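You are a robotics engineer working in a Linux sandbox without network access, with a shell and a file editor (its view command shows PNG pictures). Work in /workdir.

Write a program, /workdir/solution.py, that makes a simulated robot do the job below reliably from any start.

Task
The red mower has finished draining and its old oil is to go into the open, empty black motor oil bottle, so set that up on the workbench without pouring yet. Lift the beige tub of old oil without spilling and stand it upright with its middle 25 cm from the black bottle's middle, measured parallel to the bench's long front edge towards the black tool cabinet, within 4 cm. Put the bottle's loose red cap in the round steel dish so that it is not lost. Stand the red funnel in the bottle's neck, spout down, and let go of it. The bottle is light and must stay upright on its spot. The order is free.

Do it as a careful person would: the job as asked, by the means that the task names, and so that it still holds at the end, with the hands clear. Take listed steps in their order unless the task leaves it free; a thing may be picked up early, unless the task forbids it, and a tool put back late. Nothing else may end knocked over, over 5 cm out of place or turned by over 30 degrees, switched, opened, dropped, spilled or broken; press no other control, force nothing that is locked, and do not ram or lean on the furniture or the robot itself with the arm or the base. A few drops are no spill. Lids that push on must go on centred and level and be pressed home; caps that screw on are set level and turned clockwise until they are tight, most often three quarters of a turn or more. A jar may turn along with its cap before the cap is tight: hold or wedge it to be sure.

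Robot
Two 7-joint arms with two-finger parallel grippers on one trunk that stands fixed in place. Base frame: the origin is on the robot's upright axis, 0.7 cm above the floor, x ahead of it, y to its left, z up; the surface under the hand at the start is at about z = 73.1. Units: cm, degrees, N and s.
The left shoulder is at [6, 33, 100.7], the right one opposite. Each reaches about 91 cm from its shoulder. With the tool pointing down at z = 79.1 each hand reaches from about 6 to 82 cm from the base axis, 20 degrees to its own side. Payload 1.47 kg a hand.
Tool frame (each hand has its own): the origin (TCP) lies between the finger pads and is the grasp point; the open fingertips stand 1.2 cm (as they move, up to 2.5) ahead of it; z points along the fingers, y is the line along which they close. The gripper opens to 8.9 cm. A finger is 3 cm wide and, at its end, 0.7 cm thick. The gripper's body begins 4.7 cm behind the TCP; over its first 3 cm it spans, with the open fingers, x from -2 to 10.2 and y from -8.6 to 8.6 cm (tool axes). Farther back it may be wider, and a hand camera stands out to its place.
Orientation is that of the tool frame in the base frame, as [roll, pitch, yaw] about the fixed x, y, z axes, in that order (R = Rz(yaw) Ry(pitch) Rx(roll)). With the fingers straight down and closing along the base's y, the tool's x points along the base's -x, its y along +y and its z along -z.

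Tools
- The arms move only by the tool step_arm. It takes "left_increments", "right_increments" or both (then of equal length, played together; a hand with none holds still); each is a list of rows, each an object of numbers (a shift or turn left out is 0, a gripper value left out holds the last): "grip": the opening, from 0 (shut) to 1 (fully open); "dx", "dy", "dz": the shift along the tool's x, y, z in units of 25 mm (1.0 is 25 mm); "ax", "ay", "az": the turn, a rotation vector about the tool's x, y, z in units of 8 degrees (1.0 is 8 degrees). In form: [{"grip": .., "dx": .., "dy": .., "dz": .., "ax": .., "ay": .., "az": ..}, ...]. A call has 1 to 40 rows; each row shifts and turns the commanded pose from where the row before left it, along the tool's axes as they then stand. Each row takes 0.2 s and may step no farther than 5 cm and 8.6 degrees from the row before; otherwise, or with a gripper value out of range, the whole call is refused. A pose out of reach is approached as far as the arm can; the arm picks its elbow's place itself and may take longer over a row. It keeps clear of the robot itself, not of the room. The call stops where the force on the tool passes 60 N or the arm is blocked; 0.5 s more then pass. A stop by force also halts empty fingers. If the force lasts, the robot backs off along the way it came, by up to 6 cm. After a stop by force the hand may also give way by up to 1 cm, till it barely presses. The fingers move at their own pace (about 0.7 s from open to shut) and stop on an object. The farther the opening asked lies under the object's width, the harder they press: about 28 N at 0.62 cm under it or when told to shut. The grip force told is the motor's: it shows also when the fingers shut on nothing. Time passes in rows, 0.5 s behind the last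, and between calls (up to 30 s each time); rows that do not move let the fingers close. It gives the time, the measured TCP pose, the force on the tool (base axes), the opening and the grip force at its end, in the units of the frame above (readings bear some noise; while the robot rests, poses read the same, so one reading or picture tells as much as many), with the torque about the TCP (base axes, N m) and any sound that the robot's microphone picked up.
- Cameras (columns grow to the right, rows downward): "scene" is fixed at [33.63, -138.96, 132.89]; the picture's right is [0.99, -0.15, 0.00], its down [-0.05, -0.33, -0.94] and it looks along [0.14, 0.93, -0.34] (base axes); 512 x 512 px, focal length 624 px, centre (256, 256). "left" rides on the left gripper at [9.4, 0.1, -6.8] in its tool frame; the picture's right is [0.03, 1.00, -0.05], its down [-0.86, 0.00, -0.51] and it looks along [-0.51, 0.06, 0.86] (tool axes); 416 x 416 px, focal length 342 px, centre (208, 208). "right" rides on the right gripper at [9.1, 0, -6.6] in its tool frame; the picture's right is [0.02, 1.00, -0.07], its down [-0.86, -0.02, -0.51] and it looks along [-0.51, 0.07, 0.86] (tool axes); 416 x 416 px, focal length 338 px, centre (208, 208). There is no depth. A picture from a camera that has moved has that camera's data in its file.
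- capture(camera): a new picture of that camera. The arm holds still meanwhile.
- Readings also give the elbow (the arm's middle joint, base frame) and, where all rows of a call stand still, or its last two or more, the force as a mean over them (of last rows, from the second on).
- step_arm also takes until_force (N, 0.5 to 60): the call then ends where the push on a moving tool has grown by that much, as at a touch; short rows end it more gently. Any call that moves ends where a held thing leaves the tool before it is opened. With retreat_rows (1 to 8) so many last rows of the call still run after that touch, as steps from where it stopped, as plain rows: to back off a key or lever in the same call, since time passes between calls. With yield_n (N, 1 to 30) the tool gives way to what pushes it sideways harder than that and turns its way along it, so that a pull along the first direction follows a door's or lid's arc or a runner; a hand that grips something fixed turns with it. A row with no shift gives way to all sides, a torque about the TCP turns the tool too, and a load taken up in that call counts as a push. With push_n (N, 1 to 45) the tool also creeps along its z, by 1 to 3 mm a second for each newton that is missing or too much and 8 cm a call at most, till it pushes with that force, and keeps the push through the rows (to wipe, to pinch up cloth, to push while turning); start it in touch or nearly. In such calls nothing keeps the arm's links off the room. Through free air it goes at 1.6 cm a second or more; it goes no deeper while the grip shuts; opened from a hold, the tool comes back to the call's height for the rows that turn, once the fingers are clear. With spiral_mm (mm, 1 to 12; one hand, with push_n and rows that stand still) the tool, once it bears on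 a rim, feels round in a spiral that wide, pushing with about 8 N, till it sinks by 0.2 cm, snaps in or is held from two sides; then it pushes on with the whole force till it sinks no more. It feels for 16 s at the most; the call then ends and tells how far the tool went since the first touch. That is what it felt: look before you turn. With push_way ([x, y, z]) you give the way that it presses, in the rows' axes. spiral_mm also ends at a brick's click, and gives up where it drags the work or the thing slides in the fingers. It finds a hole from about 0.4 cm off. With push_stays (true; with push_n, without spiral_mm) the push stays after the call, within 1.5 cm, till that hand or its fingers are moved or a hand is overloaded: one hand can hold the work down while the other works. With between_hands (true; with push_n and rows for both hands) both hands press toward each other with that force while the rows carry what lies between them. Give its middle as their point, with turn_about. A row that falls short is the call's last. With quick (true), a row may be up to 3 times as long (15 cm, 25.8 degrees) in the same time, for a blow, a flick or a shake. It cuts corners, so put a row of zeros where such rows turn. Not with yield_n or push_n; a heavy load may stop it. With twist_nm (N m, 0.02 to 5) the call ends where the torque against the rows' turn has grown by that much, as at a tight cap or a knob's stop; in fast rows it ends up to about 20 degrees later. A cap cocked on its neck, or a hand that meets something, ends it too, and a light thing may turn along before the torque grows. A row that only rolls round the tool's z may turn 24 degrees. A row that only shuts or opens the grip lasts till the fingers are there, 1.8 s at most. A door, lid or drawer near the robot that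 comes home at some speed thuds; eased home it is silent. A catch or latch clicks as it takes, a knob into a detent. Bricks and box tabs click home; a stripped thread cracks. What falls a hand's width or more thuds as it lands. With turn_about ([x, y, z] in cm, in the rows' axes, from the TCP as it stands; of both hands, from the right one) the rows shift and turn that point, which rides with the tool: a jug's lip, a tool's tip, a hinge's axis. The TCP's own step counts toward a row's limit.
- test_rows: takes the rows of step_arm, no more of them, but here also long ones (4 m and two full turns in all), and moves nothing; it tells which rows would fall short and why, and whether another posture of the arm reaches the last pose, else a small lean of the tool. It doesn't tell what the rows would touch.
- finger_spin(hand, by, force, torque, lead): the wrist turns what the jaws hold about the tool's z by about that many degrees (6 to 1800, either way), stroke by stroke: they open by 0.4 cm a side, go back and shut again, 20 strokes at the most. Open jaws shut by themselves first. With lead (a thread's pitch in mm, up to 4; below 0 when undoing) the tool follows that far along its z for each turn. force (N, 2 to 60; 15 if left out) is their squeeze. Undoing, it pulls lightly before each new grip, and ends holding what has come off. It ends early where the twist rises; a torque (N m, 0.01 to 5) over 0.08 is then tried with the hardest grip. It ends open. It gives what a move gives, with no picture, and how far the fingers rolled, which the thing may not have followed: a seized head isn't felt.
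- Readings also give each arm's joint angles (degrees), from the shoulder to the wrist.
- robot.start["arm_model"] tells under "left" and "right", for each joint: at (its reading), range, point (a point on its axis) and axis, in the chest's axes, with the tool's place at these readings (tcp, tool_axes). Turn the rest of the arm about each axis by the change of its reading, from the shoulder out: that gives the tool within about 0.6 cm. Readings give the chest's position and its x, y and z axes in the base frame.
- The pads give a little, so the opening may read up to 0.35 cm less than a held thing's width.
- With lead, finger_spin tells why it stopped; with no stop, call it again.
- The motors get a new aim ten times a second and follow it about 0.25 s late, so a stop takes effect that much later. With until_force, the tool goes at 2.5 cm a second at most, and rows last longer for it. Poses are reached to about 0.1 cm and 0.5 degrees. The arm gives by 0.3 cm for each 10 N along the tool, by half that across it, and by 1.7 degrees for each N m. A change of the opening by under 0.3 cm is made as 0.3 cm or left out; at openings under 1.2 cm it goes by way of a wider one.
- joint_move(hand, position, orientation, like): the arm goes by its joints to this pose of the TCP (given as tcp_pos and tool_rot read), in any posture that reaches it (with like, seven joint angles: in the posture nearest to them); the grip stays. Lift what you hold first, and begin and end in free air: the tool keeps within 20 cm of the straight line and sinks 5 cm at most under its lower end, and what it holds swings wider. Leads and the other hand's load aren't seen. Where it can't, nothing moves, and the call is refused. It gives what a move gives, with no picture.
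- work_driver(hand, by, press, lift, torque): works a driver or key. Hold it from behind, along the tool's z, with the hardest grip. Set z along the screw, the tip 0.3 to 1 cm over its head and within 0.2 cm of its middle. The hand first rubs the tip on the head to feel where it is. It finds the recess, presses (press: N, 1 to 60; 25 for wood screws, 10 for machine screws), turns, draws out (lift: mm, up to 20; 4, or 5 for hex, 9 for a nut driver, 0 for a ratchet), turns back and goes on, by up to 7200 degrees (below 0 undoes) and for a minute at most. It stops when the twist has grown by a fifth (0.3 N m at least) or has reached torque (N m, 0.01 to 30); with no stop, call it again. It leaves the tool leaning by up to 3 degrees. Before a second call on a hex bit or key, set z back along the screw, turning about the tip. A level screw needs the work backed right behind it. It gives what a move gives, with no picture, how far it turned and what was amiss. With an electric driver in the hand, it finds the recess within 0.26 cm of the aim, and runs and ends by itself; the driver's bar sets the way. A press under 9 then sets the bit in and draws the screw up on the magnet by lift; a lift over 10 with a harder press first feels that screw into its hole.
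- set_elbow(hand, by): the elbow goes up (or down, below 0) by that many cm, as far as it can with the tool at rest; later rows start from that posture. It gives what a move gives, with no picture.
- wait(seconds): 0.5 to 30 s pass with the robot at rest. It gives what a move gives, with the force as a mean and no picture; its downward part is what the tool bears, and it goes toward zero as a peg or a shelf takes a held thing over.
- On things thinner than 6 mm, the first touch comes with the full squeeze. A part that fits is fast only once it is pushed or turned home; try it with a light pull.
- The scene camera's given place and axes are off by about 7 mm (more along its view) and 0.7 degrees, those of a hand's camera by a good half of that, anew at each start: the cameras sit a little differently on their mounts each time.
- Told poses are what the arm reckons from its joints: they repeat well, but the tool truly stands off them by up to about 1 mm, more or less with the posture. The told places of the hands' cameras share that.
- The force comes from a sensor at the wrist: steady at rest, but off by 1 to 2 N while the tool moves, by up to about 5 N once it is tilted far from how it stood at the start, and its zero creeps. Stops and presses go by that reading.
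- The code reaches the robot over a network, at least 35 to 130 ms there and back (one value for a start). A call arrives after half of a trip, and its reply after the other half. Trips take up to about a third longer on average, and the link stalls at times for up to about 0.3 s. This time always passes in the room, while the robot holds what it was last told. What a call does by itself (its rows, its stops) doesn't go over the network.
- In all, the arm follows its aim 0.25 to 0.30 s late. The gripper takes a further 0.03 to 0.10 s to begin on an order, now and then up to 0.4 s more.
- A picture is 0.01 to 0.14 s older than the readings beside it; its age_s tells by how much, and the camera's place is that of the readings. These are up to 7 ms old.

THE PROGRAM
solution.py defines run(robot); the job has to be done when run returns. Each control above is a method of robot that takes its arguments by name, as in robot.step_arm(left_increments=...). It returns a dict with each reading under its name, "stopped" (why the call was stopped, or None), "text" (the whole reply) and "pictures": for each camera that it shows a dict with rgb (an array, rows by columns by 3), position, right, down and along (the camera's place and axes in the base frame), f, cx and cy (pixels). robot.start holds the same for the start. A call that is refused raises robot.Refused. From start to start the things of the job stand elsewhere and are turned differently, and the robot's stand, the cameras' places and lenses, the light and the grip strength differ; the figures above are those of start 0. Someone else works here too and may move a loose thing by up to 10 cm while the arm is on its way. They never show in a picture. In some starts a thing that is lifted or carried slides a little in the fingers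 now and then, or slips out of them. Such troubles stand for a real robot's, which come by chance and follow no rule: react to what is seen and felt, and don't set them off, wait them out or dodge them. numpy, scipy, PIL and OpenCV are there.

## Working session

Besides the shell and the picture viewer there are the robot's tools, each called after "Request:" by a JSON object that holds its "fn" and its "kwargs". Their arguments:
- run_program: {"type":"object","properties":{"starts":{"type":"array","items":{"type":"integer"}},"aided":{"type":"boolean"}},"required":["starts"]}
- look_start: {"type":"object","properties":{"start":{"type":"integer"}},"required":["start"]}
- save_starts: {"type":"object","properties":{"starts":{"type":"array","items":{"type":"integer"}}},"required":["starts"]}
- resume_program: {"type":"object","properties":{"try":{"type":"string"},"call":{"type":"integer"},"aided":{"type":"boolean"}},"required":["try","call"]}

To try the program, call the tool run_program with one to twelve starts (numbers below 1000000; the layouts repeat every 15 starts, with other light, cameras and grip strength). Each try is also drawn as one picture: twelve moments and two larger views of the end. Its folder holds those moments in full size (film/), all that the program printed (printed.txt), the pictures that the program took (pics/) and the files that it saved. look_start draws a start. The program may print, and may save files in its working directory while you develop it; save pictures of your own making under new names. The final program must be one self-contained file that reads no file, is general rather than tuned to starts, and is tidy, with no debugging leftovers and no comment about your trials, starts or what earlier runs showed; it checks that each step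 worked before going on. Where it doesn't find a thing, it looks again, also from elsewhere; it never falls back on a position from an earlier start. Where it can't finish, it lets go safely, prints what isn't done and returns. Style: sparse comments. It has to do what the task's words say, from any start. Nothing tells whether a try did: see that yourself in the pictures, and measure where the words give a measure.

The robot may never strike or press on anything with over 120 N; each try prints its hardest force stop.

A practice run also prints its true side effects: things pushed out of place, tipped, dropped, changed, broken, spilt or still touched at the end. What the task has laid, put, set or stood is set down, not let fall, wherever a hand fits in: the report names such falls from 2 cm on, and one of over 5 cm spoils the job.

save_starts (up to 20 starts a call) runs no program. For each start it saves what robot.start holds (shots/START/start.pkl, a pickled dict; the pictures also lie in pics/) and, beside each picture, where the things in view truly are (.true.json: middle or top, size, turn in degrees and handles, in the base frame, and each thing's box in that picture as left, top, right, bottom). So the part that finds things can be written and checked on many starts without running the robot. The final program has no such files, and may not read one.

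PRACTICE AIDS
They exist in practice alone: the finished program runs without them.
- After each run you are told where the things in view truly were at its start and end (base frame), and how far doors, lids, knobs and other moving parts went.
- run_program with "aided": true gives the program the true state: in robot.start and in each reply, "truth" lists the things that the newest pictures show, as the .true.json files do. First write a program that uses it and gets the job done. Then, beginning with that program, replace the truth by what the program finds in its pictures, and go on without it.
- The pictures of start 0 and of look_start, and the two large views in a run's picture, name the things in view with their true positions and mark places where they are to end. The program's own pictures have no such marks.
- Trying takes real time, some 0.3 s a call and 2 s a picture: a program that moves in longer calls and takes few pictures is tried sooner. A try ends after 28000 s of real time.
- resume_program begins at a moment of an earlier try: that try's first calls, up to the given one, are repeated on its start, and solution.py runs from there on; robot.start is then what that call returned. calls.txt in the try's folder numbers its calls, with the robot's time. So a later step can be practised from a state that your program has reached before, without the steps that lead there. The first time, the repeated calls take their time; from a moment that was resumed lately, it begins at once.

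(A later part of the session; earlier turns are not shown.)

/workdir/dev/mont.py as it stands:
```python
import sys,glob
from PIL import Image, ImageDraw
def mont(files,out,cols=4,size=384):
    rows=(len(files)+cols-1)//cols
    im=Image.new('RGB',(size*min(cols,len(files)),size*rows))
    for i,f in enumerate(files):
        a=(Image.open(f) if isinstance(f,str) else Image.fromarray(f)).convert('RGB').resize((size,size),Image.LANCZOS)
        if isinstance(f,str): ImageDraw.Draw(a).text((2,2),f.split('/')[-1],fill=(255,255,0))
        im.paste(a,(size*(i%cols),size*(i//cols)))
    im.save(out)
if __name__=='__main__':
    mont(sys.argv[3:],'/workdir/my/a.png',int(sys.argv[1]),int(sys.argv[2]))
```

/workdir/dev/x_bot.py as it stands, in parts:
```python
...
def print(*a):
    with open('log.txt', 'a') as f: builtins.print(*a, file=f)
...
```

```bash
cd /workdir/runs/006_start0; tail -n +19 log.txt | cut -c1-210;  python3 /workdir/dev/mont.py 6 256 $(ls pics/*.png | tail -n 26 | head -24)
```

```text
trav right [ 45.3 -26.1 109.1] err [-0.01 -0.06  0.  ] [-0.3 -0.1 -0.1] dq [-1.  0.  0.  0.  0.  0. -0.] [0.3, -0.8, 0.4] 1.67 3.3
trav left [ 44.1  -4.4 112.9] err [-0.06 -0.03 -0.04] [ 0.1 -0.   0.3] dq [-3.  0.  3.  0.  0.  1.  0.] [-0.9, -0.6, 0.6] 8.87 5.5
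([47.7, -21.7, 110.1], 90, [101.9, 118.3])
grip left 0.4 3.59 0.1 [-0.4, -0.4, 0.5] [0.6, -0.6, 0.6] None
move left [ 45.22 -13.9  111.1 ] err [ 0.05 -0.04  0.  ] [0.1 0.5 0.2] [30.4, 0.0, 8.2, 119.7, 103.6, 46.1, -103.4] [-0.3, -0.4, 0.7] 3.59 51.3
grip left 0 0.91 27.8 [-0.8, -0.6, 0.7] [0.8, -0.7, 0.6] None
([47.7, -21.7, 110.1], 90, [101.9, 118.4])
grip right 0.6 5.28 0.1 [-0.4, -0.2, 0.5] [0.5, -0.7, 0.8] None
move right [ 41.87 -33.34 109.  ] err [-0.04  0.02 -0.06] [ 0.1  0.1 -0. ] [-33.4, -14.9, -10.7, 145.2, 75.7, 102.5, -41.6] [0.6, -0.7, 0.9] 5.28 55.5
([47.8, -21.7, 110.1], 90, [101.9, 118.3])
grip right 1 8.87 0.1 [-0.4, -0.3, 0.4] [0.5, -0.8, 0.7] None
trav right [ 40.  -42.  113.1] err [ 0.05 -0.02  0.02] [-0.1 -0.2  0. ] dq [-1. -0.  1.  0.  0. -0. -0.] [0.1, 0.3, -0.1] 8.87 3.3
trav left [ 43.8  -4.6 113.8] err [ 0.01  0.01 -0.03] [-0.  -0.  -0.1] dq [-1.  0.  1.  0.  0. -0. -0.] [-0.2, 0.3, -0.2] 0.91 2.8
trav right [ 44.  -24.2 108.9] err [-0.03 -0.03 -0.04] [-0.1 -0.1 -0.1] dq [-1. -0.  0.  0.  0.  0.  0.] [0.1, -0.9, 0.1] 8.87 1.5
([47.1, -9.4, 107.9], 179, [101.7, 114.2])
move left [ 43.85  -4.65 107.86] err [ 0.03 -0.02  0.01] [-0.1 -0.1 -0. ] [43.6, -12.0, 1.3, 124.5, -0.3, 34.7, -89.4] [-0.5, -0.2, 0.3] 0.91 66.0
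EXTRA {'stopped in row 25 (left hand)': "the force on the tool changed by as much as was asked; the commanded pose now lies on the row's line, as far along as the tool got"}
stopped stopped in row 25 (left hand): the force on the tool changed by as much as was asked; the commanded pose now lies on the row's line, as far along as the tool got
move left [ 43.85  -4.66 101.11] err [ 0.03 -0.03  1.26] [-0.  -0.1 -0. ] [43.3, -8.4, 1.6, 132.3, -0.5, 23.3, -89.1] [-0.5, 0.0, 0.1] 0.91 71.8
depth 5.741909716391845
([47.3, -9.5, 95.4], 176, [89.0, 101.9]) ([47.9, -8.6, 84.0], 0, [73.1, 94.8])
grip left 0.35 3.08 0.0 [-0.4, -0.3, 0.2] [0.0, -0.9, 0.5] None
move left [ 40.72  -1.64 107.87] err [-0.03  0.01  0.02] [-0.1 -0.  -0. ] [43.5, -20.6, 1.4, 132.3, 0.1, 35.5, -89.6] [-0.3, -0.1, 0.0] 3.08 74.8
([47.2, -9.4, 95.2], 179, [89.0, 101.4]) ([47.8, -8.6, 84.0], 0, [73.1, 94.8])
grip left 1 8.87 0.1 [-0.3, 0.0, 0.0] [0.2, -0.8, 0.4] None
trav left [ 36.   35.  115.1] err [-0.01  0.03  0.02] [-0.3 -0.1  0.1] dq [ 2. -0. -1. -0. -0. -0.  1.] [0.3, 0.3, -0.5] 8.87 2.0
TUB
lean 0 [-0.65850154  0.75257938  0.        ]
trav right [ 54.6 -31.5 105.8] err [ 0.03  0.01 -0.04] [-0.1 -0.2 -0.1] dq [ 4.  0. -4. -0. -0.  0.  0.] [-0.2, 0.1, -0.2] 8.87 5.2
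move right [ 66.5  -30.22  88.83] err [ 0.03 -0.01  0.03] [-0.1 -0.1 -0.2] [0.7, 27.6, 1.2, 93.9, 2.9, 55.1, -130.9] [-0.3, -0.1, 0.0] 8.87 85.9
grip right 0.4 3.59 0.0 [0.0, 0.6, 0.0] [-0.2, 0.1, 0.1] None
move right [ 66.55 -30.19  81.83] err [0.08 0.02 0.03] [0.1 0.2 0.3] [0.3, 33.1, 1.8, 97.6, 2.7, 45.6, -131.6] [-0.1, -0.1, 0.1] 3.59 88.8
grip right 0 0.65 28.5 [0.1, 0.6, 0.1] [-0.4, -0.1, 0.2] None
move right [ 66.46 -30.23  86.82] err [-0.01 -0.02  0.02] [-0.5  0.2 -0.1] [0.3, 29.0, 1.9, 95.1, 1.9, 52.6, -130.2] [-0.3, 0.2, -5.5] 0.65 93.1
([71.5, -25.9, 82.3], 2, [77.6, 86.9]) [-0.26, 0.22, 0.01]
move right [ 40.22 -37.62  86.72] err [-0.04  0.16 -0.08] [-0.1  0.  -0.2] [-7.6, -17.2, -1.8, 153.2, 4.5, 41.2, -143.6] [0.0, -0.1, -5.3] 0.65 98.7
([45.3, -33.2, 82.2], 1, [77.6, 86.8])
EXTRA {'stopped in row 14 (right hand)': "the force on the tool changed by as much as was asked; the commanded pose now lies on the row's line, as far along as the tool got"}
stopped stopped in row 14 (right hand): the force on the tool changed by as much as was asked; the commanded pose now lies on the row's line, as far along as the tool got
move right [ 40.3  -37.86  81.87] err [ 0.04 -0.08  0.57] [ 1.  -0.2 -0.1] [-6.2, -9.5, -3.5, 156.3, 7.7, 30.0, -147.3] [-0.3, -0.3, -3.4] 0.65 102.4
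([45.4, -33.4, 77.5], 0, [73.1, 81.9])
grip right 0.4 3.59 0.0 [0.1, 0.5, -0.2] [0.0, -0.1, 0.1] None
move right [ 40.18 -37.71  95.75] err [-0.08  0.07 -0.05] [ 0.1  0.4 -0.2] [-6.7, -26.5, -2.8, 144.7, 2.5, 58.5, -141.6] [-0.1, -0.1, 0.1] 3.59 105.7
grip right 1 8.87 0.1 [0.0, 0.5, 0.1] [-0.2, 0.0, 0.1] None
([45.5, -33.4, 77.5], 0, [73.1, 81.8]) [ 45.18678842 -33.46304738  81.8       ]
trav right [ 35.9 -35.  115.1] err [-0.06  0.02  0.04] [-0.1 -0.  -0.1] dq [-1. -0.  1. -0.  0.  0. -0.] [0.0, 0.1, -0.1] 8.87 6.1
CAP
trav left [ 33.5   2.6 101.1] err [-0.02 -0.06  0.  ] [0.2 0.1 0. ] dq [-1.  0.  1. -0. -0.  0.  0.] [0.0, -0.2, 0.1] 8.87 1.7
move left [33.5   2.64 81.04] err [ 0.   -0.06 -0.06] [-0.  -0.1  0.1] [46.0, 4.5, 1.8, 140.8, -0.1, 34.7, -112.0] [-0.5, 0.4, 0.3] 8.87 116.8
move left [33.54  2.69 76.06] err [ 0.04 -0.01  0.06] [-0.1 -0.1  0.1] [45.5, 12.5, 2.1, 141.7, -0.8, 25.8, -111.6] [-0.6, 0.5, 0.0] 8.87 118.4
grip left 0 3.84 27.8 [0.3, 0.2, 0.0] [-0.2, -0.1, 0.0] None
move left [33.5   2.77 85.1 ] err [0.   0.07 0.  ] [-0.  -0.1  0.1] [44.5, -1.2, 3.2, 139.4, 0.2, 41.9, -112.4] [-0.2, 0.3, -0.4] 3.84 121.5
([33.5, 2.8, 83.3], 0, [82.2, 84.3])
move left [37.72 17.85 85.07] err [ 0.02 -0.05 -0.03] [-0.2 -0.  -0.3] [33.8, -11.9, -8.5, 150.7, -2.4, 41.0, -133.1] [-0.3, -0.1, -0.2] 3.84 123.1
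move left [37.75 17.88 78.05] err [ 0.05 -0.02 -0.05] [-0.2  0.3  0.1] [34.1, 0.2, -8.6, 153.6, -0.1, 25.9, -134.3] [-0.2, 0.5, -0.3] 3.84 124.6
EXTRA {'stopped in row 5 (left hand)': "the force on the tool changed by as much as was asked; the commanded pose now lies on the row's line, as far along as the tool got"}
stopped stopped in row 5 (left hand): the force on the tool changed by as much as was asked; the commanded pose now lies on the row's line, as far along as the tool got
move left [37.8  17.86 77.4 ] err [ 0.1  -0.04  1.9 ] [-0.2  0.3  0.1] [34.0, 1.6, -8.5, 153.5, 0.4, 24.6, -134.7] [0.0, 0.1, 0.3] 3.84 126.3
([37.8, 17.8, 75.6], 0, [74.5, 76.7])
grip left 0.65 5.72 0.2 [0.1, 0.5, 0.0] [-0.2, 0.3, -0.1] None
move left [37.67 17.91 89.08] err [-0.03  0.01 -0.02] [ 0.1 -0.2  0.1] [33.1, -16.9, -7.6, 147.5, -2.8, 49.5, -132.3] [-0.5, -0.1, -0.2] 5.72 128.7
grip left 1 8.87 0.1 [-0.4, 0.0, -0.5] [-0.1, 0.4, -0.1] None
([37.8, 17.9, 75.6], 0, [74.5, 76.6])
```

View /workdir/my/a.png

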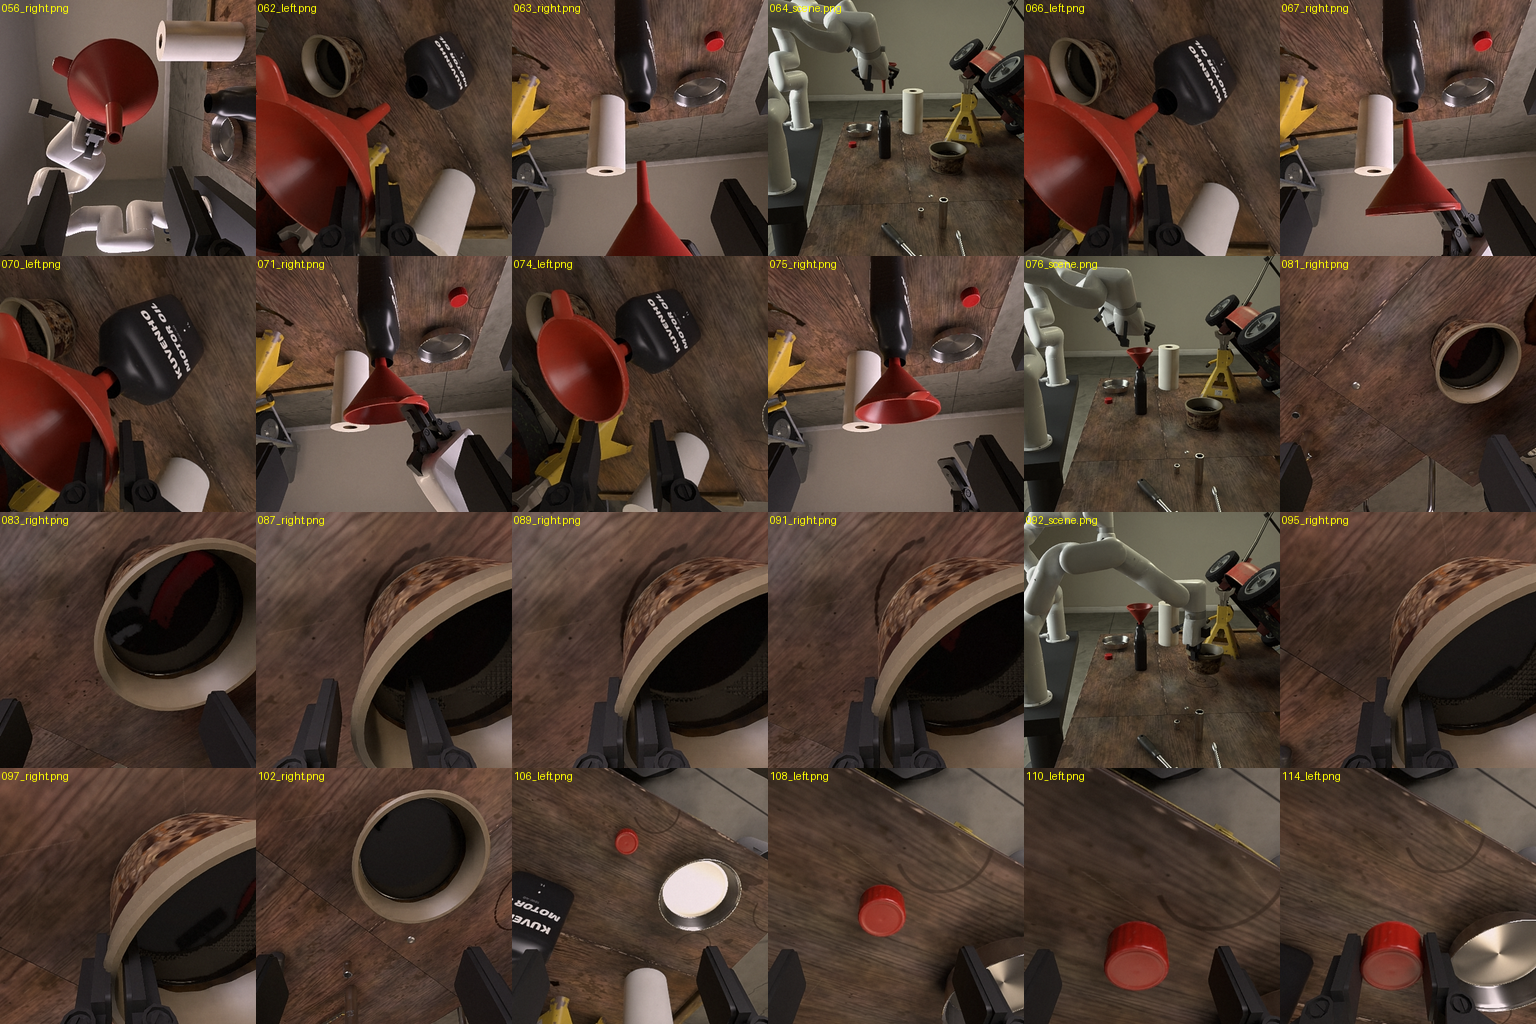

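Request:
{"fn": "run_program", "kwargs": {"starts": [1,2,3,4,5,6,7,9,10,12], "aided": true}}

```text
start 1: the program ran to its end; ended at 122 s after 105 calls; force stops 0; side effects: oil was pushed out of place; picture: runs/007_start1/film.png
truly, at the start (base frame, cm): funnel middle [34.0, -33.4, 80.8], turned 150.0 degrees; motor oil bottle middle [44.3, -1.1, 85.6], turned -93.0 degrees; jack stand middle [88.5, 12.2, 86.6], turned -113.0 degrees; lid middle [31.8, 6.0, 75.8], turned -98.0 degrees; steel parts dish middle [32.4, 32.3, 76.7], turned 113.0 degrees; plastic tub middle [71.0, -20.1, 78.9], turned -109.0 degrees; workbench top top [55.8, -31.8, 74.7], turned -93.0 degrees
truly, at the end (base frame, cm): funnel middle [43.6, 2.8, 77.1], turned 24.0 degrees; motor oil bottle middle [46.5, 12.2, 85.6], turned -101.0 degrees; jack stand middle [88.5, 12.2, 86.6], turned -113.0 degrees; lid middle [32.3, 32.3, 77.1], turned -96.0 degrees; steel parts dish middle [32.4, 32.3, 76.7], turned 113.0 degrees; plastic tub middle [45.2, -12.7, 78.9], turned -110.0 degrees; workbench top top [55.8, -31.8, 74.7], turned -93.0 degrees; paint can middle [65.8, 28.1, 82.6], turned -164.0 degrees; paint can middle [29.6, -57.8, 82.4], turned -132.0 degrees
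truly, parts that move: red mower rear right wheel turns from 0 (shut) to 360 (open) degrees: -0 at the start, -0 to -0 on the way, -0 at the end; jack stand post slides from 0 (shut) to 129 (open) mm: 25.4 at the start, 25.4 to 25.4 on the way, 25.4 at the end; jack stand release lever turns from 0 (shut) to 48 (open) degrees: -0 at the start, -0 to -0 on the way, -0 at the end; red mower front right wheel turns from 0 (shut) to 360 (open) degrees: -0 at the start, -0 to -0 on the way, -0 at the end

start 2: the program ran to its end; ended at 128 s after 105 calls; force stops 0; side effects: none; picture: runs/007_start2/film.png
truly, at the start (base frame, cm): funnel middle [28.9, -18.9, 84.4], turned 90.0 degrees; motor oil bottle middle [65.8, 1.9, 89.5], turned -92.0 degrees; jack stand middle [91.4, 16.9, 90.6], turned -112.0 degrees; lid middle [31.4, 10.0, 79.1], turned -90.0 degrees; steel parts dish middle [39.6, 33.4, 80.2], turned -166.0 degrees; plastic tub middle [73.2, -16.2, 82.7], turned -104.0 degrees; workbench top top [57.7, -29.8, 78.0], turned -92.0 degrees
truly, at the end (base frame, cm): funnel middle [55.5, 5.9, 80.6], turned 153.0 degrees; motor oil bottle middle [66.1, 2.0, 89.5], turned -89.0 degrees; jack stand middle [91.4, 16.9, 90.6], turned -112.0 degrees; lid middle [39.6, 33.3, 80.6], turned -80.0 degrees; steel parts dish middle [39.6, 33.4, 80.2], turned -166.0 degrees; plastic tub middle [73.4, -15.6, 82.7], turned -108.0 degrees; workbench top top [57.7, -29.8, 78.0], turned -92.0 degrees; paint can middle [62.2, 35.1, 86.4], turned -68.0 degrees
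truly, parts that move: red mower rear right wheel turns from 0 (shut) to 360 (open) degrees: -0 at the start, -0 to -0 on the way, -0 at the end; jack stand release lever turns from 0 (shut) to 48 (open) degrees: -0 at the start, -0 to -0 on the way, -0 at the end; jack stand post slides from 0 (shut) to 136 (open) mm: 26.7 at the start, 26.7 to 26.7 on the way, 26.7 at the end; red mower front right wheel turns from 0 (shut) to 360 (open) degrees: -0 at the start, -0 to -0 on the way, -0 at the end

start 3: the program ran to its end; ended at 122 s after 105 calls; force stops 0; side effects: none; picture: runs/007_start3/film.png
truly, at the start (base frame, cm): funnel middle [45.2, -22.8, 84.7], turned -176.0 degrees; motor oil bottle middle [71.2, -3.6, 89.7], turned -94.0 degrees; jack stand middle [90.6, 12.4, 90.8], turned -114.0 degrees; lid middle [30.6, 8.8, 79.5], turned -96.0 degrees; steel parts dish middle [37.3, 20.8, 80.5], turned 104.0 degrees; plastic tub middle [71.8, -19.9, 82.9], turned -106.0 degrees; workbench top top [56.0, -33.0, 78.3], turned -94.0 degrees; lid middle [56.3, -9.3, 93.9], turned -6.0 degrees; chain lube can middle [56.3, -9.3, 86.6], turned -6.0 degrees
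truly, at the end (base frame, cm): funnel middle [58.8, 17.8, 82.4], turned -157.0 degrees; motor oil bottle middle [71.2, -3.6, 89.7], turned -94.0 degrees; jack stand middle [90.6, 12.4, 90.8], turned -114.0 degrees; lid middle [37.5, 20.8, 80.9], turned -96.0 degrees; steel parts dish middle [37.3, 20.8, 80.5], turned 104.0 degrees; plastic tub middle [69.5, -28.4, 82.9], turned -106.0 degrees; workbench top top [56.0, -33.0, 78.3], turned -94.0 degrees; paint can middle [60.4, 28.2, 86.6], turned -36.0 degrees; lid middle [56.3, -9.3, 93.9], turned -6.0 degrees; chain lube can middle [56.3, -9.3, 86.6], turned -6.0 degrees
truly, parts that move: red mower rear right wheel turns from 0 (shut) to 360 (open) degrees: -0 at the start, -0 to -0 on the way, -0 at the end; jack stand release lever turns from 0 (shut) to 48 (open) degrees: -0 at the start, -0 to -0 on the way, -0 at the end; jack stand post slides from 0 (shut) to 134 (open) mm: 26.5 at the start, 26.5 to 26.5 on the way, 26.5 at the end; red mower front right wheel turns from 0 (shut) to 360 (open) degrees: -0 at the start, -0 to -0 on the way, -0 at the end; red mower oil drain boss slides from 0 (shut) to 0 (open) mm: 0 at the start, 0 to 0 on the way, 0 at the end; red mower crankshaft hub turns from 0 (shut) to 360 (open) degrees: -0 at the start, -0 to -0 on the way, -0 at the end

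start 4: the program ran to its end; ended at 131 s after 105 calls; force stops 0; side effects: none; picture: runs/007_start4/film.png
truly, at the start (base frame, cm): funnel middle [34.4, -17.5, 79.8], turned -167.0 degrees; motor oil bottle middle [42.6, -2.0, 84.6], turned -89.0 degrees; jack stand middle [85.5, 15.7, 85.6], turned -109.0 degrees; lid middle [28.8, 7.4, 74.7], turned -86.0 degrees; steel parts dish middle [51.9, 30.8, 75.7], turned -135.0 degrees; plastic tub middle [71.2, -16.5, 77.9], turned -107.0 degrees; workbench top top [55.7, -30.3, 73.7], turned -89.0 degrees; lid middle [62.2, -0.3, 90.5], turned 9.0 degrees; spray can middle [62.2, -0.3, 82.4], turned 9.0 degrees
truly, at the end (base frame, cm): funnel middle [43.5, -2.5, 95.8], turned -29.0 degrees; motor oil bottle middle [42.6, -2.0, 84.6], turned -89.0 degrees; jack stand middle [85.5, 15.7, 85.6], turned -109.0 degrees; lid middle [51.9, 30.8, 76.1], turned -80.0 degrees; steel parts dish middle [52.0, 30.8, 75.7], turned -135.0 degrees; plastic tub middle [43.2, -26.8, 77.9], turned -105.0 degrees; workbench top top [55.7, -30.3, 73.7], turned -89.0 degrees; lid middle [62.2, -0.3, 90.5], turned 9.0 degrees; jack stand release lever middle [82.9, 18.9, 90.7], turned to -0.0 degrees (shut 0.0, open 48.0); spray can middle [62.2, -0.3, 82.4], turned 9.0 degrees; paint can middle [35.1, -48.6, 81.4], turned -137.0 degrees; jack stand post middle [85.3, 15.7, 95.9], slid to 2.54 (shut 0.0, open 12.9); red mower rear right wheel middle [84.9, 22.1, 115.3], turned to -0.0 degrees (shut 0.0, open 360.0)
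truly, parts that move: red mower rear right wheel turns from 0 (shut) to 360 (open) degrees: -0 at the start, -0 to -0 on the way, -0 at the end; jack stand post slides from 0 (shut) to 129 (open) mm: 25.4 at the start, 25.4 to 25.4 on the way, 25.4 at the end; jack stand release lever turns from 0 (shut) to 48 (open) degrees: -0 at the start, -0 to -0 on the way, -0 at the end; red mower front right wheel turns from 0 (shut) to 360 (open) degrees: -0 at the start, -0 to -0 on the way, -0 at the end; red mower crankshaft hub turns from 0 (shut) to 360 (open) degrees: 0 at the start, 0 to 0 on the way, 0 at the end

start 5: the program ran to its end; ended at 129 s after 109 calls; force stops 0; side effects: something was spilt; picture: runs/007_start5/film.png
truly, at the start (base frame, cm): funnel middle [52.2, -11.2, 81.1], turned 135.0 degrees; motor oil bottle middle [45.7, 6.0, 85.9], turned -87.0 degrees; jack stand middle [85.3, 23.5, 87.0], turned -107.0 degrees; lid middle [30.1, 12.1, 76.1], turned -85.0 degrees; steel parts dish middle [41.1, 44.7, 77.1], turned -165.0 degrees; plastic tub middle [70.8, -10.6, 79.4], turned -101.0 degrees; workbench top top [57.6, -23.8, 75.0], turned -87.0 degrees
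truly, at the end (base frame, cm): funnel middle [46.5, 6.5, 97.2], turned 34.0 degrees; motor oil bottle middle [45.7, 6.0, 85.9], turned -87.0 degrees; jack stand middle [85.3, 23.5, 87.0], turned -107.0 degrees; lid middle [52.2, 13.4, 76.9], turned 175.0 degrees; steel parts dish middle [41.1, 44.7, 77.1], turned -165.0 degrees; plastic tub middle [70.3, -10.4, 79.4], turned -110.0 degrees; workbench top top [57.6, -23.8, 75.0], turned -87.0 degrees
truly, parts that move: red mower rear right wheel turns from 0 (shut) to 360 (open) degrees: -0 at the start, -0 to -0 on the way, -0 at the end; jack stand post slides from 0 (shut) to 129 (open) mm: 25.4 at the start, 25.4 to 25.4 on the way, 25.4 at the end; jack stand release lever turns from 0 (shut) to 48 (open) degrees: -0 at the start, -0 to -0 on the way, -0 at the end; red mower crankshaft hub turns from 0 (shut) to 360 (open) degrees: 0 at the start, 0 to 0 on the way, 0 at the end

start 6: the program ran to its end; ended at 130 s after 105 calls; force stops 0; side effects: none; picture: runs/007_start6/film.png
truly, at the start (base frame, cm): funnel middle [48.8, -27.8, 84.1], turned 84.0 degrees; motor oil bottle middle [56.2, 8.7, 89.1], turned -84.0 degrees; jack stand middle [86.4, 27.9, 90.2], turned -104.0 degrees; lid middle [28.5, 13.9, 78.8], turned -87.0 degrees; steel parts dish middle [29.6, 34.3, 79.8], turned -47.0 degrees; plastic tub middle [72.3, -7.8, 82.1], turned -93.0 degrees; workbench top top [59.9, -23.0, 77.7], turned -84.0 degrees
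truly, at the end (base frame, cm): funnel middle [56.6, 9.7, 100.9], turned 67.0 degrees; motor oil bottle middle [56.2, 8.7, 89.1], turned -84.0 degrees; jack stand middle [86.4, 27.9, 90.2], turned -104.0 degrees; lid middle [29.7, 34.3, 80.2], turned -79.0 degrees; steel parts dish middle [29.6, 34.3, 79.8], turned -47.0 degrees; plastic tub middle [59.0, -16.0, 82.1], turned -93.0 degrees; workbench top top [59.9, -23.0, 77.7], turned -84.0 degrees; kitchen roll middle [52.1, 39.8, 89.4], turned 5.0 degrees
truly, parts that move: jack stand post slides from 0 (shut) to 135 (open) mm: 26.6 at the start, 26.6 to 26.6 on the way, 26.6 at the end; red mower rear right wheel turns from 0 (shut) to 360 (open) degrees: -0 at the start, -0 to -0 on the way, -0 at the end; jack stand release lever turns from 0 (shut) to 48 (open) degrees: -0 at the start, -0 to -0 on the way, -0 at the end; red mower front right wheel turns from 0 (shut) to 360 (open) degrees: -0 at the start, -0 to -0 on the way, -0 at the end

start 7: the program ran to its end; ended at 126 s after 105 calls; force stops 0; side effects: none; picture: runs/007_start7/film.png
truly, at the start (base frame, cm): funnel middle [29.7, -17.1, 79.4], turned 158.0 degrees; motor oil bottle middle [61.9, 2.0, 84.2], turned -94.0 degrees; jack stand middle [89.9, 16.4, 85.3], turned -114.0 degrees; lid middle [32.5, 11.6, 74.4], turned -99.0 degrees; steel parts dish middle [48.2, 36.2, 75.4], turned -134.0 degrees; plastic tub middle [71.8, -14.5, 77.6], turned -106.0 degrees; workbench top top [56.7, -27.0, 73.3], turned -94.0 degrees
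truly, at the end (base frame, cm): funnel middle [62.8, 2.3, 95.5], turned 19.0 degrees; motor oil bottle middle [61.9, 2.0, 84.2], turned -94.0 degrees; jack stand middle [89.9, 16.4, 85.3], turned -114.0 degrees; lid middle [48.1, 36.1, 75.8], turned -89.0 degrees; steel parts dish middle [48.2, 36.2, 75.4], turned -134.0 degrees; plastic tub middle [60.3, -22.6, 77.6], turned -105.0 degrees; workbench top top [56.7, -27.0, 73.3], turned -94.0 degrees; kitchen roll middle [70.2, 34.3, 84.7], turned 159.0 degrees; jack stand release lever middle [87.6, 19.8, 90.4], turned to -0.0 degrees (shut 0.0, open 48.0)
truly, parts that move: red mower rear right wheel turns from 0 (shut) to 360 (open) degrees: -0 at the start, -0 to -0 on the way, -0 at the end; jack stand post slides from 0 (shut) to 129 (open) mm: 25.3 at the start, 25.3 to 25.3 on the way, 25.3 at the end; jack stand release lever turns from 0 (shut) to 48 (open) degrees: -0 at the start, -0 to -0 on the way, -0 at the end; red mower front right wheel turns from 0 (shut) to 360 (open) degrees: -0 at the start, -0 to -0 on the way, -0 at the end; red mower crankshaft hub turns from 0 (shut) to 360 (open) degrees: 0 at the start, 0 to 0 on the way, 0 at the end

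start 9: the program ran to its end; ended at 133 s after 109 calls; force stops 0; side effects: funnel was dropped, not set down; picture: runs/007_start9/film.png
truly, at the start (base frame, cm): funnel middle [27.2, -34.8, 80.4], turned -79.0 degrees; motor oil bottle middle [54.2, 9.2, 85.2], turned -89.0 degrees; jack stand middle [83.7, 24.4, 86.2], turned -109.0 degrees; lid middle [28.3, 14.0, 75.3], turned -87.0 degrees; steel parts dish middle [36.9, 2.9, 76.3], turned 25.0 degrees; plastic tub middle [69.3, -8.5, 78.8], turned -104.0 degrees; workbench top top [54.6, -21.9, 74.3], turned -89.0 degrees; lid middle [40.8, -49.5, 91.1], turned 131.0 degrees; spray can middle [40.8, -49.5, 83.0], turned 131.0 degrees
truly, at the end (base frame, cm): funnel middle [56.1, 25.7, 80.4], turned 84.0 degrees; motor oil bottle middle [54.2, 9.2, 85.2], turned -88.0 degrees; jack stand middle [83.7, 24.4, 86.2], turned -109.0 degrees; lid middle [36.9, 3.0, 76.7], turned -87.0 degrees; steel parts dish middle [36.9, 2.9, 76.3], turned 25.0 degrees; plastic tub middle [54.9, -15.4, 78.8], turned -106.0 degrees; workbench top top [54.6, -21.9, 74.3], turned -89.0 degrees; lid middle [40.8, -49.5, 91.1], turned 131.0 degrees; lid middle [49.7, 32.5, 89.2], turned -95.0 degrees; chain lube can middle [49.7, 32.5, 82.2], turned -95.0 degrees; spray can middle [40.8, -49.5, 83.0], turned 131.0 degrees
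truly, parts that move: red mower rear right wheel turns from 0 (shut) to 360 (open) degrees: 0 at the start, 0 to 0 on the way, 0 at the end; jack stand post slides from 0 (shut) to 129 (open) mm: 25.4 at the start, 25.4 to 25.4 on the way, 25.4 at the end; jack stand release lever turns from 0 (shut) to 48 (open) degrees: -0 at the start, -0 to -0 on the way, -0 at the end; red mower front right wheel turns from 0 (shut) to 360 (open) degrees: 0 at the start, 0 to 0 on the way, 0 at the end; red mower crankshaft hub turns from 0 (shut) to 360 (open) degrees: -0 at the start, -0 to -0 on the way, -0 at the end

start 10: the program ran to its end; ended at 122 s after 105 calls; force stops 0; side effects: none; picture: runs/007_start10/film.png
truly, at the start (base frame, cm): funnel middle [61.1, -26.7, 81.9], turned -55.0 degrees; motor oil bottle middle [53.2, -1.3, 86.8], turned -84.0 degrees; jack stand middle [96.2, 18.7, 87.9], turned -104.0 degrees; lid middle [40.2, 4.7, 76.7], turned -84.0 degrees; steel parts dish middle [63.9, 26.6, 77.7], turned 129.0 degrees; plastic tub middle [83.9, -16.7, 80.2], turned -101.0 degrees; workbench top top [70.1, -30.9, 75.6], turned -84.0 degrees
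truly, at the end (base frame, cm): funnel middle [52.5, -1.8, 98.3], turned -143.0 degrees; motor oil bottle middle [53.4, -1.3, 86.8], turned -83.0 degrees; jack stand middle [96.2, 18.7, 87.9], turned -104.0 degrees; lid middle [64.0, 26.6, 78.1], turned -84.0 degrees; steel parts dish middle [63.9, 26.6, 77.7], turned 129.0 degrees; plastic tub middle [56.5, -26.4, 80.2], turned -105.0 degrees; workbench top top [70.1, -30.9, 75.6], turned -84.0 degrees; jack stand release lever middle [93.3, 21.8, 93.1], turned to -0.0 degrees (shut 0.0, open 48.0); jack stand post middle [96.1, 18.8, 98.3], slid to 2.6 (shut 0.0, open 13.2); red mower rear right wheel middle [95.1, 25.3, 118.3], turned to -0.0 degrees (shut 0.0, open 360.0)
truly, parts that move: red mower front right wheel turns from 0 (shut) to 360 (open) degrees: -0 at the start, -0 to -0 on the way, -0 at the end; red mower crankshaft hub turns from 0 (shut) to 360 (open) degrees: 0 at the start, 0 to 0 on the way, 0 at the end; jack stand post slides from 0 (shut) to 132 (open) mm: 26 at the start, 26 to 26 on the way, 26 at the end; red mower oil drain boss slides from 0 (shut) to 0 (open) mm: 0 at the start, 0 to 0 on the way, 0 at the end; jack stand release lever turns from 0 (shut) to 48 (open) degrees: -0 at the start, -0 to -0 on the way, -0 at the end; red mower rear right wheel turns from 0 (shut) to 360 (open) degrees: -0 at the start, -0 to -0 on the way, -0 at the end

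start 12: the program ran to its end; ended at 125 s after 109 calls; force stops 0; side effects: none; picture: runs/007_start12/film.png
truly, at the start (base frame, cm): funnel middle [35.2, -14.4, 79.9], turned 8.0 degrees; motor oil bottle middle [44.1, 6.0, 84.7], turned -88.0 degrees; jack stand middle [90.4, 23.0, 85.8], turned -108.0 degrees; lid middle [33.6, 12.5, 74.9], turned -84.0 degrees; steel parts dish middle [54.4, 27.6, 75.9], turned 91.0 degrees; plastic tub middle [74.1, -9.0, 78.1], turned -91.0 degrees; workbench top top [61.8, -23.4, 73.9], turned -88.0 degrees; lid middle [57.1, -3.6, 88.7], turned -144.0 degrees
truly, at the end (base frame, cm): funnel middle [34.2, -15.5, 79.9], turned -3.0 degrees; motor oil bottle middle [44.1, 6.0, 84.7], turned -88.0 degrees; jack stand middle [90.4, 23.0, 85.8], turned -108.0 degrees; lid middle [54.4, 27.5, 76.3], turned -82.0 degrees; steel parts dish middle [54.4, 27.6, 75.9], turned 91.0 degrees; plastic tub middle [44.5, -20.0, 78.2], turned -88.0 degrees; workbench top top [61.8, -23.4, 73.9], turned -88.0 degrees; lid middle [49.7, 47.6, 88.7], turned 121.0 degrees; chain lube can middle [49.7, 47.6, 81.7], turned 121.0 degrees; lid middle [57.1, -3.6, 88.7], turned -144.0 degrees; chain lube can middle [57.1, -3.6, 81.7], turned -144.0 degrees; jack stand release lever middle [87.7, 26.2, 90.9], turned to -0.0 degrees (shut 0.0, open 48.0); jack stand post middle [90.2, 23.1, 96.0], slid to 2.53 (shut 0.0, open 12.9); red mower rear right wheel middle [89.7, 29.4, 115.4], turned to -0.0 degrees (shut 0.0, open 360.0)
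truly, parts that move: red mower rear right wheel turns from 0 (shut) to 360 (open) degrees: -0 at the start, -0 to -0 on the way, -0 at the end; jack stand post slides from 0 (shut) to 129 (open) mm: 25.3 at the start, 25.3 to 25.3 on the way, 25.3 at the end; red mower front right wheel turns from 0 (shut) to 360 (open) degrees: -0 at the start, -0 to -0 on the way, -0 at the end; jack stand release lever turns from 0 (shut) to 48 (open) degrees: -0 at the start, -0 to -0 on the way, -0 at the end
```

```bash
cd /workdir/runs; for d in $(ls -d 0* | tail -10); do echo "== $d"; grep -E "MOVED|REFUSED|NO POST|EXTRA|^depth|^lean" $d/log.txt | grep -v "changed by as much" | cut -c1-220; done
```

```text
== 007_start1
EXTRA {'heard': 'thud', 'stopped (right hand)': 'the held thing left the tool; the commanded pose is now the measured one'} stopped (right hand): the held thing left the tool; the commanded pose is now the measured one
REFUSED left [40.00304662 -7.16323203 97.36999265] it found no way there; nothing moved
EXTRA {'left hand out of reach, approached as far as the arm can': "row 14 (row 14: the arm would meet the robot's body; short by 1.3 cm and 4.0 degrees)"}
depth 7.062982039588789
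lean 0 [-7.22187276e-01  6.91697578e-01  6.93889390e-18]
== 007_start10
depth 0.5345125350355886
lean 20 [-0.66649756  0.6629835  -0.3409309 ]
== 007_start12
MOVED funnel
MOVED funnel
depth 7.093488752735226
lean 0 [-8.13239169e-01  5.81929595e-01 -6.93889390e-18]
== 007_start2
EXTRA {'heard': 'thud', 'stopped (right hand)': 'the held thing left the tool; the commanded pose is now the measured one'} stopped (right hand): the held thing left the tool; the commanded pose is now the measured one
depth 7.083012831883877
lean 0 [-7.55137055e-01  6.55566952e-01  6.93889390e-18]
EXTRA {'stopped in row 8 (right hand)': 'the held thing left the tool; the commanded pose is now the measured one'}
== 007_start3
depth 0.5255343478067687
EXTRA {'heard': 'thud'}
lean 0 [-0.72243835  0.69143534  0.        ]
== 007_start4
depth 6.020319673548357
lean 0 [-7.56971587e-01  6.53447792e-01  6.93889390e-18]
== 007_start5
MOVED funnel
depth 0.39773584800883555
lean 0 [-8.09867451e-01  5.86612915e-01 -6.93889390e-18]
EXTRA {'stopped in row 10 (right hand)': 'the held thing left the tool; the commanded pose is now the measured one'}
EXTRA {'stopped in row 4 (left hand)': 'the held thing left the tool; the commanded pose is now the measured one'}
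== 007_start6
depth 6.175550212481497
lean 0 [-8.27265671e-01  5.61810919e-01  6.93889390e-18]
== 007_start7
depth 5.856615496615419
lean 0 [-7.73759826e-01  6.33479070e-01 -6.93889390e-18]
== 007_start9
MOVED funnel
MOVED funnel
depth 0.18850506939106992
EXTRA {'heard': 'thud'}
lean 0 [-8.30800887e-01  5.56569749e-01 -6.93889390e-18]
```

```bash
cd /workdir/runs; f() { sed -E 's/ err \[[^]]*\] \[[^]]*\]( dq)? \[[^]]*\]//' | cut -c1-130; }; for s in 1 2; do echo "== $s"; grep -B3 -A2 -m1 "left the tool" 007_start$s/log.txt | f; grep -m1 -A8 "left the tool" 007_start$s/log.txt | grep "^(" | head -1; done; for s in 2 5; do echo "== $s tub"; sed -n '/^TUB/,/^CAP/p' 007_start$s/log.txt | sed -n 6,14p | f; done; echo cap; sed -n '/^CAP/,$p' 007_start5/log.txt | sed -n 4,11p | f; for s in 1 3 4 6 7 9 10 12; do echo "== $s"; sed -n '/^TUB/,/^CAP/p' 007_start$s/log.txt | grep -E "^\(|grip right 0 " | head -3 | f | tr '\n' ' '; echo; done; for s in 3 9 10 5; do echo "== $s"; sed -n '/^tab/,/^TUB/p' 007_start$s/log.txt | grep -E "^\(|grip left 0 " | head -6 | cut -c1-32 | tr '\n' ' '; echo; done
```

```text
== 1
grip right 0 1.68 28.0 [0.1, 0.0, 0.0] [0.0, -0.1, 0.0] None
move right [ 34.97 -33.87 112.89] [-0.1, 0.1, -0.8] 1.68 33.1
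tab apart 157.82151610512514
EXTRA {'heard': 'thud', 'stopped (right hand)': 'the held thing left the tool; the commanded pose is now the measured one'} stoppe
trav right [ 37.1 -22.9 107.5] [0.4, -0.9, -0.2] 0.0 3.5
REFUSED left [40.00304662 -7.16323203 97.36999265] it found no way there; nothing moved
([43.3, -2.3, 77.7], 113, [69.5, 85.8])
== 2
grip right 0 1.76 27.9 [0.0, 0.1, -0.3] [0.2, 0.0, -0.2] None
move right [ 28.96 -19.84 116.79] [0.5, 0.6, -0.3] 1.76 34.0
tab apart 67.37737783583285
EXTRA {'heard': 'thud', 'stopped (right hand)': 'the held thing left the tool; the commanded pose is now the measured one'} stoppe
trav right [ 45.  -26.6 114. ] [0.1, -0.6, -0.4] 0.0 5.0
trav left [ 43.9  -4.2 117.8] [-1.0, 0.6, -0.3] 8.88 5.4
([55.5, 5.9, 80.6], 113, [69.7, 91.5])
== 2 tub
move right [ 68.58 -21.57  87.37] [-0.1, 0.1, -0.2] 3.6 88.6
grip right 0 0.64 28.0 [-0.2, -0.3, -0.6] [-0.6, -1.4, 0.2] None
EXTRA {'stopped in row 8 (right hand)': 'the held thing left the tool; the commanded pose is now the measured one'}
stopped stopped in row 8 (right hand): the held thing left the tool; the commanded pose is now the measured one
move right [ 68.66 -21.38  91.47] [0.5, 0.3, -0.1] 0.0 92.4
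([73.4, -15.6, 82.7], 0, [78.0, 87.4]) [-0.04, 0.06, -0.02]
move right [ 60.57 -28.37  92.36] [-0.2, 0.3, -0.5] 0.0 95.5
([73.4, -15.6, 82.7], 0, [78.0, 87.4])
move right [ 60.6  -28.31  86.87] [0.0, 0.0, 0.1] 0.0 99.1
== 5 tub
move right [ 66.92 -15.99  83.81] [-0.1, -0.1, 0.6] 3.55 86.7
grip right 0 0.65 28.2 [0.2, 0.0, 0.0] [-0.6, -0.6, -0.1] None
EXTRA {'stopped in row 10 (right hand)': 'the held thing left the tool; the commanded pose is now the measured one'}
stopped stopped in row 10 (right hand): the held thing left the tool; the commanded pose is now the measured one
move right [ 67.02 -15.85  88.66] [-0.2, -0.5, 0.4] 0.0 90.4
([70.3, -10.4, 79.4], 0, [75.0, 83.8]) [0.07, -0.03, 0.0]
move right [ 43.13 -24.27  88.83] [-0.4, -0.2, 0.4] 0.0 95.8
([70.3, -10.4, 79.4], 0, [75.0, 83.8])
move right [ 43.12 -24.29  83.32] [0.1, -0.4, 0.3] 0.0 99.2
cap
move left [30.2  12.06 77.89] [0.2, 0.0, 0.1] 8.87 114.5
grip left 0 3.84 27.4 [0.2, -0.1, -0.1] [0.1, -0.6, 0.0] None
move left [30.06 12.16 87.05] [0.4, -0.1, -0.2] 3.84 118.0
([30.0, 12.1, 85.2], 0, [84.1, 86.3])
EXTRA {'stopped in row 4 (left hand)': 'the held thing left the tool; the commanded pose is now the measured one'}
stopped stopped in row 4 (left hand): the held thing left the tool; the commanded pose is now the measured one
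move left [34.51 24.93 86.96] [0.2, -0.4, -0.1] 0.0 119.3
move left [41.08 44.71 79.91] [0.4, -0.1, -0.1] 0.0 122.3
== 1
grip right 0 0.6 27.8 [0.3, 0.0, 0.3] [-1.0, 0.3, 0.3] None ([71.2, -20.0, 83.8], 2, [79.2, 88.3]) [-0.24, 0.24, -0.01] ([45.4, -12.6, 83.8], 1, [79.3, 88.3]) 
== 3
grip right 0 0.65 27.8 [-0.3, 0.1, 0.1] [-1.4, -0.4, 0.0] None ([71.9, -19.8, 87.8], 2, [83.0, 92.6]) [-0.31, 0.27, 0.0] ([69.5, -28.5, 87.7], 2, [82.8, 92.5]) 
== 4
grip right 0 0.6 28.5 [-0.1, 0.4, 0.2] [-0.2, -1.8, 0.0] None ([71.3, -16.2, 82.8], 2, [78.3, 87.4]) [-0.24, 0.25, 0.03] ([43.1, -26.8, 82.9], 2, [78.3, 87.4]) 
== 6
grip right 0 0.55 27.4 [0.1, 0.2, -0.3] [-0.5, -0.4, 0.6] None ([72.3, -7.7, 86.9], 2, [82.2, 91.6]) [-0.29, 0.19, -0.01] ([58.9, -16.1, 86.9], 1, [82.3, 91.6]) 
== 7
grip right 0 0.61 27.5 [0.1, 0.3, 0.0] [-0.9, -1.5, 0.6] None ([71.8, -14.2, 82.4], 1, [77.9, 86.8]) [-0.25, 0.23, 0.01] ([60.3, -22.6, 82.4], 2, [77.9, 86.9]) 
== 9
grip right 0 0.56 27.5 [-0.3, 0.1, 0.1] [-2.4, -0.9, 1.2] None ([68.8, -9.3, 80.1], 14, [73.4, 86.8]) [-0.06, 0.05, 0.06] ([54.1, -16.3, 80.0], 13, [73.5, 86.5]) 
== 10
grip right 0 0.68 27.9 [-0.1, 0.2, -0.1] [-0.3, 1.4, 0.0] None ([84.0, -16.9, 84.6], 5, [79.2, 90.0]) [-0.34, 0.29, -0.02] ([56.1, -26.4, 84.4], 8, [78.5, 90.2]) 
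== 12
grip right 0 0.47 26.6 [0.1, -0.1, -0.2] [-0.9, -0.5, 0.0] None ([74.4, -8.9, 82.9], 2, [78.5, 87.4]) [-0.22, 0.1, 0.01] ([45.2, -19.0, 82.7], 2, [78.2, 87.1]) 
== 3
([48.1, -22.3, 113.8], 90, [105. grip left 0 0.95 28.0 [0.6, -0.5 ([48.1, -22.2, 113.8], 91, [105. ([48.6, -21.9, 113.7], 92, [105. ([72.5, -4.3, 115.0], 174, [107. ([72.5, -4.3, 107.5], 174, [100. 
== 9
([48.2, -21.8, 111.9], 89, [103. grip left 0 0.88 27.7 [-1.9, 2.0 ([48.1, -21.7, 111.8], 87, [103. ([48.2, -21.7, 111.8], 87, [103. ([53.7, 7.6, 109.3], 175, [102.5 ([53.9, 7.5, 102.3], 174, [95.3, 
== 10
([47.5, -21.8, 112.6], 90, [104. grip left 0 0.83 27.6 [-0.4, 0.4 ([47.5, -21.8, 112.6], 91, [104. ([48.1, -21.6, 112.4], 93, [104. ([52.9, -2.2, 111.6], 175, [104. ([53.2, -2.2, 104.1], 174, [97.0 
== 5
([47.5, -21.6, 109.8], 89, [102. grip left 0 0.95 27.8 [3.9, 0.1, ([47.5, -21.5, 109.9], 91, [102. ([48.0, -21.3, 109.8], 92, [102. ([46.9, 6.3, 110.2], 174, [103.3 ([47.0, 6.4, 103.0], 174, [96.0, 
```

```bash
cd /workdir/runs; python3 - <<'EOF'
import pickle,glob
for d in sorted(glob.glob('007_*')):
    D=pickle.load(open(d+'/shots.pkl','rb'))
    out=[];last=None
    for s in D['shots']:
        if s['tag'] not in('survey','funnel0','funnel1','funnel2'): continue
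        for x in s['truth']:
            if x['name']=='funnel' and x['centre']!=last:
                out.append((s['tag'],x['centre'],x['yaw'],x['tilt'])); last=x['centre']
    if len(out)>1: print(d,out)
import sys; sys.path.insert(0,'../dev')
from mont import mont
ims=[]
for s,tags in ((1,['hand3']),(2,['over']),(3,['in']),(5,['tub5','cap3']),(9,['in'])):
    D=pickle.load(open(f'007_start{s}/shots.pkl','rb'))
    ims+=[x['rgb'] for x in D['shots'] if x['tag'] in tags]
mont(ims[:12],'../my/a.png',6,256)
EOF
```

```text
007_start12 [('survey', [35.2, -14.4, 79.9], 8.0, 0), ('funnel1', [39.0, -15.1, 79.9], 8.0, 0), ('funnel0', [43.9, -16.0, 79.9], 8.0, 0)]
007_start5 [('survey', [52.2, -11.2, 81.1], 135.0, 0), ('funnel1', [47.5, -6.0, 81.1], 135.0, 0)]
007_start9 [('survey', [27.2, -34.8, 80.4], -79.0, 0), ('funnel1', [32.5, -35.4, 80.4], -78.0, 0), ('funnel0', [35.4, -35.8, 80.4], -78.0, 0)]
```

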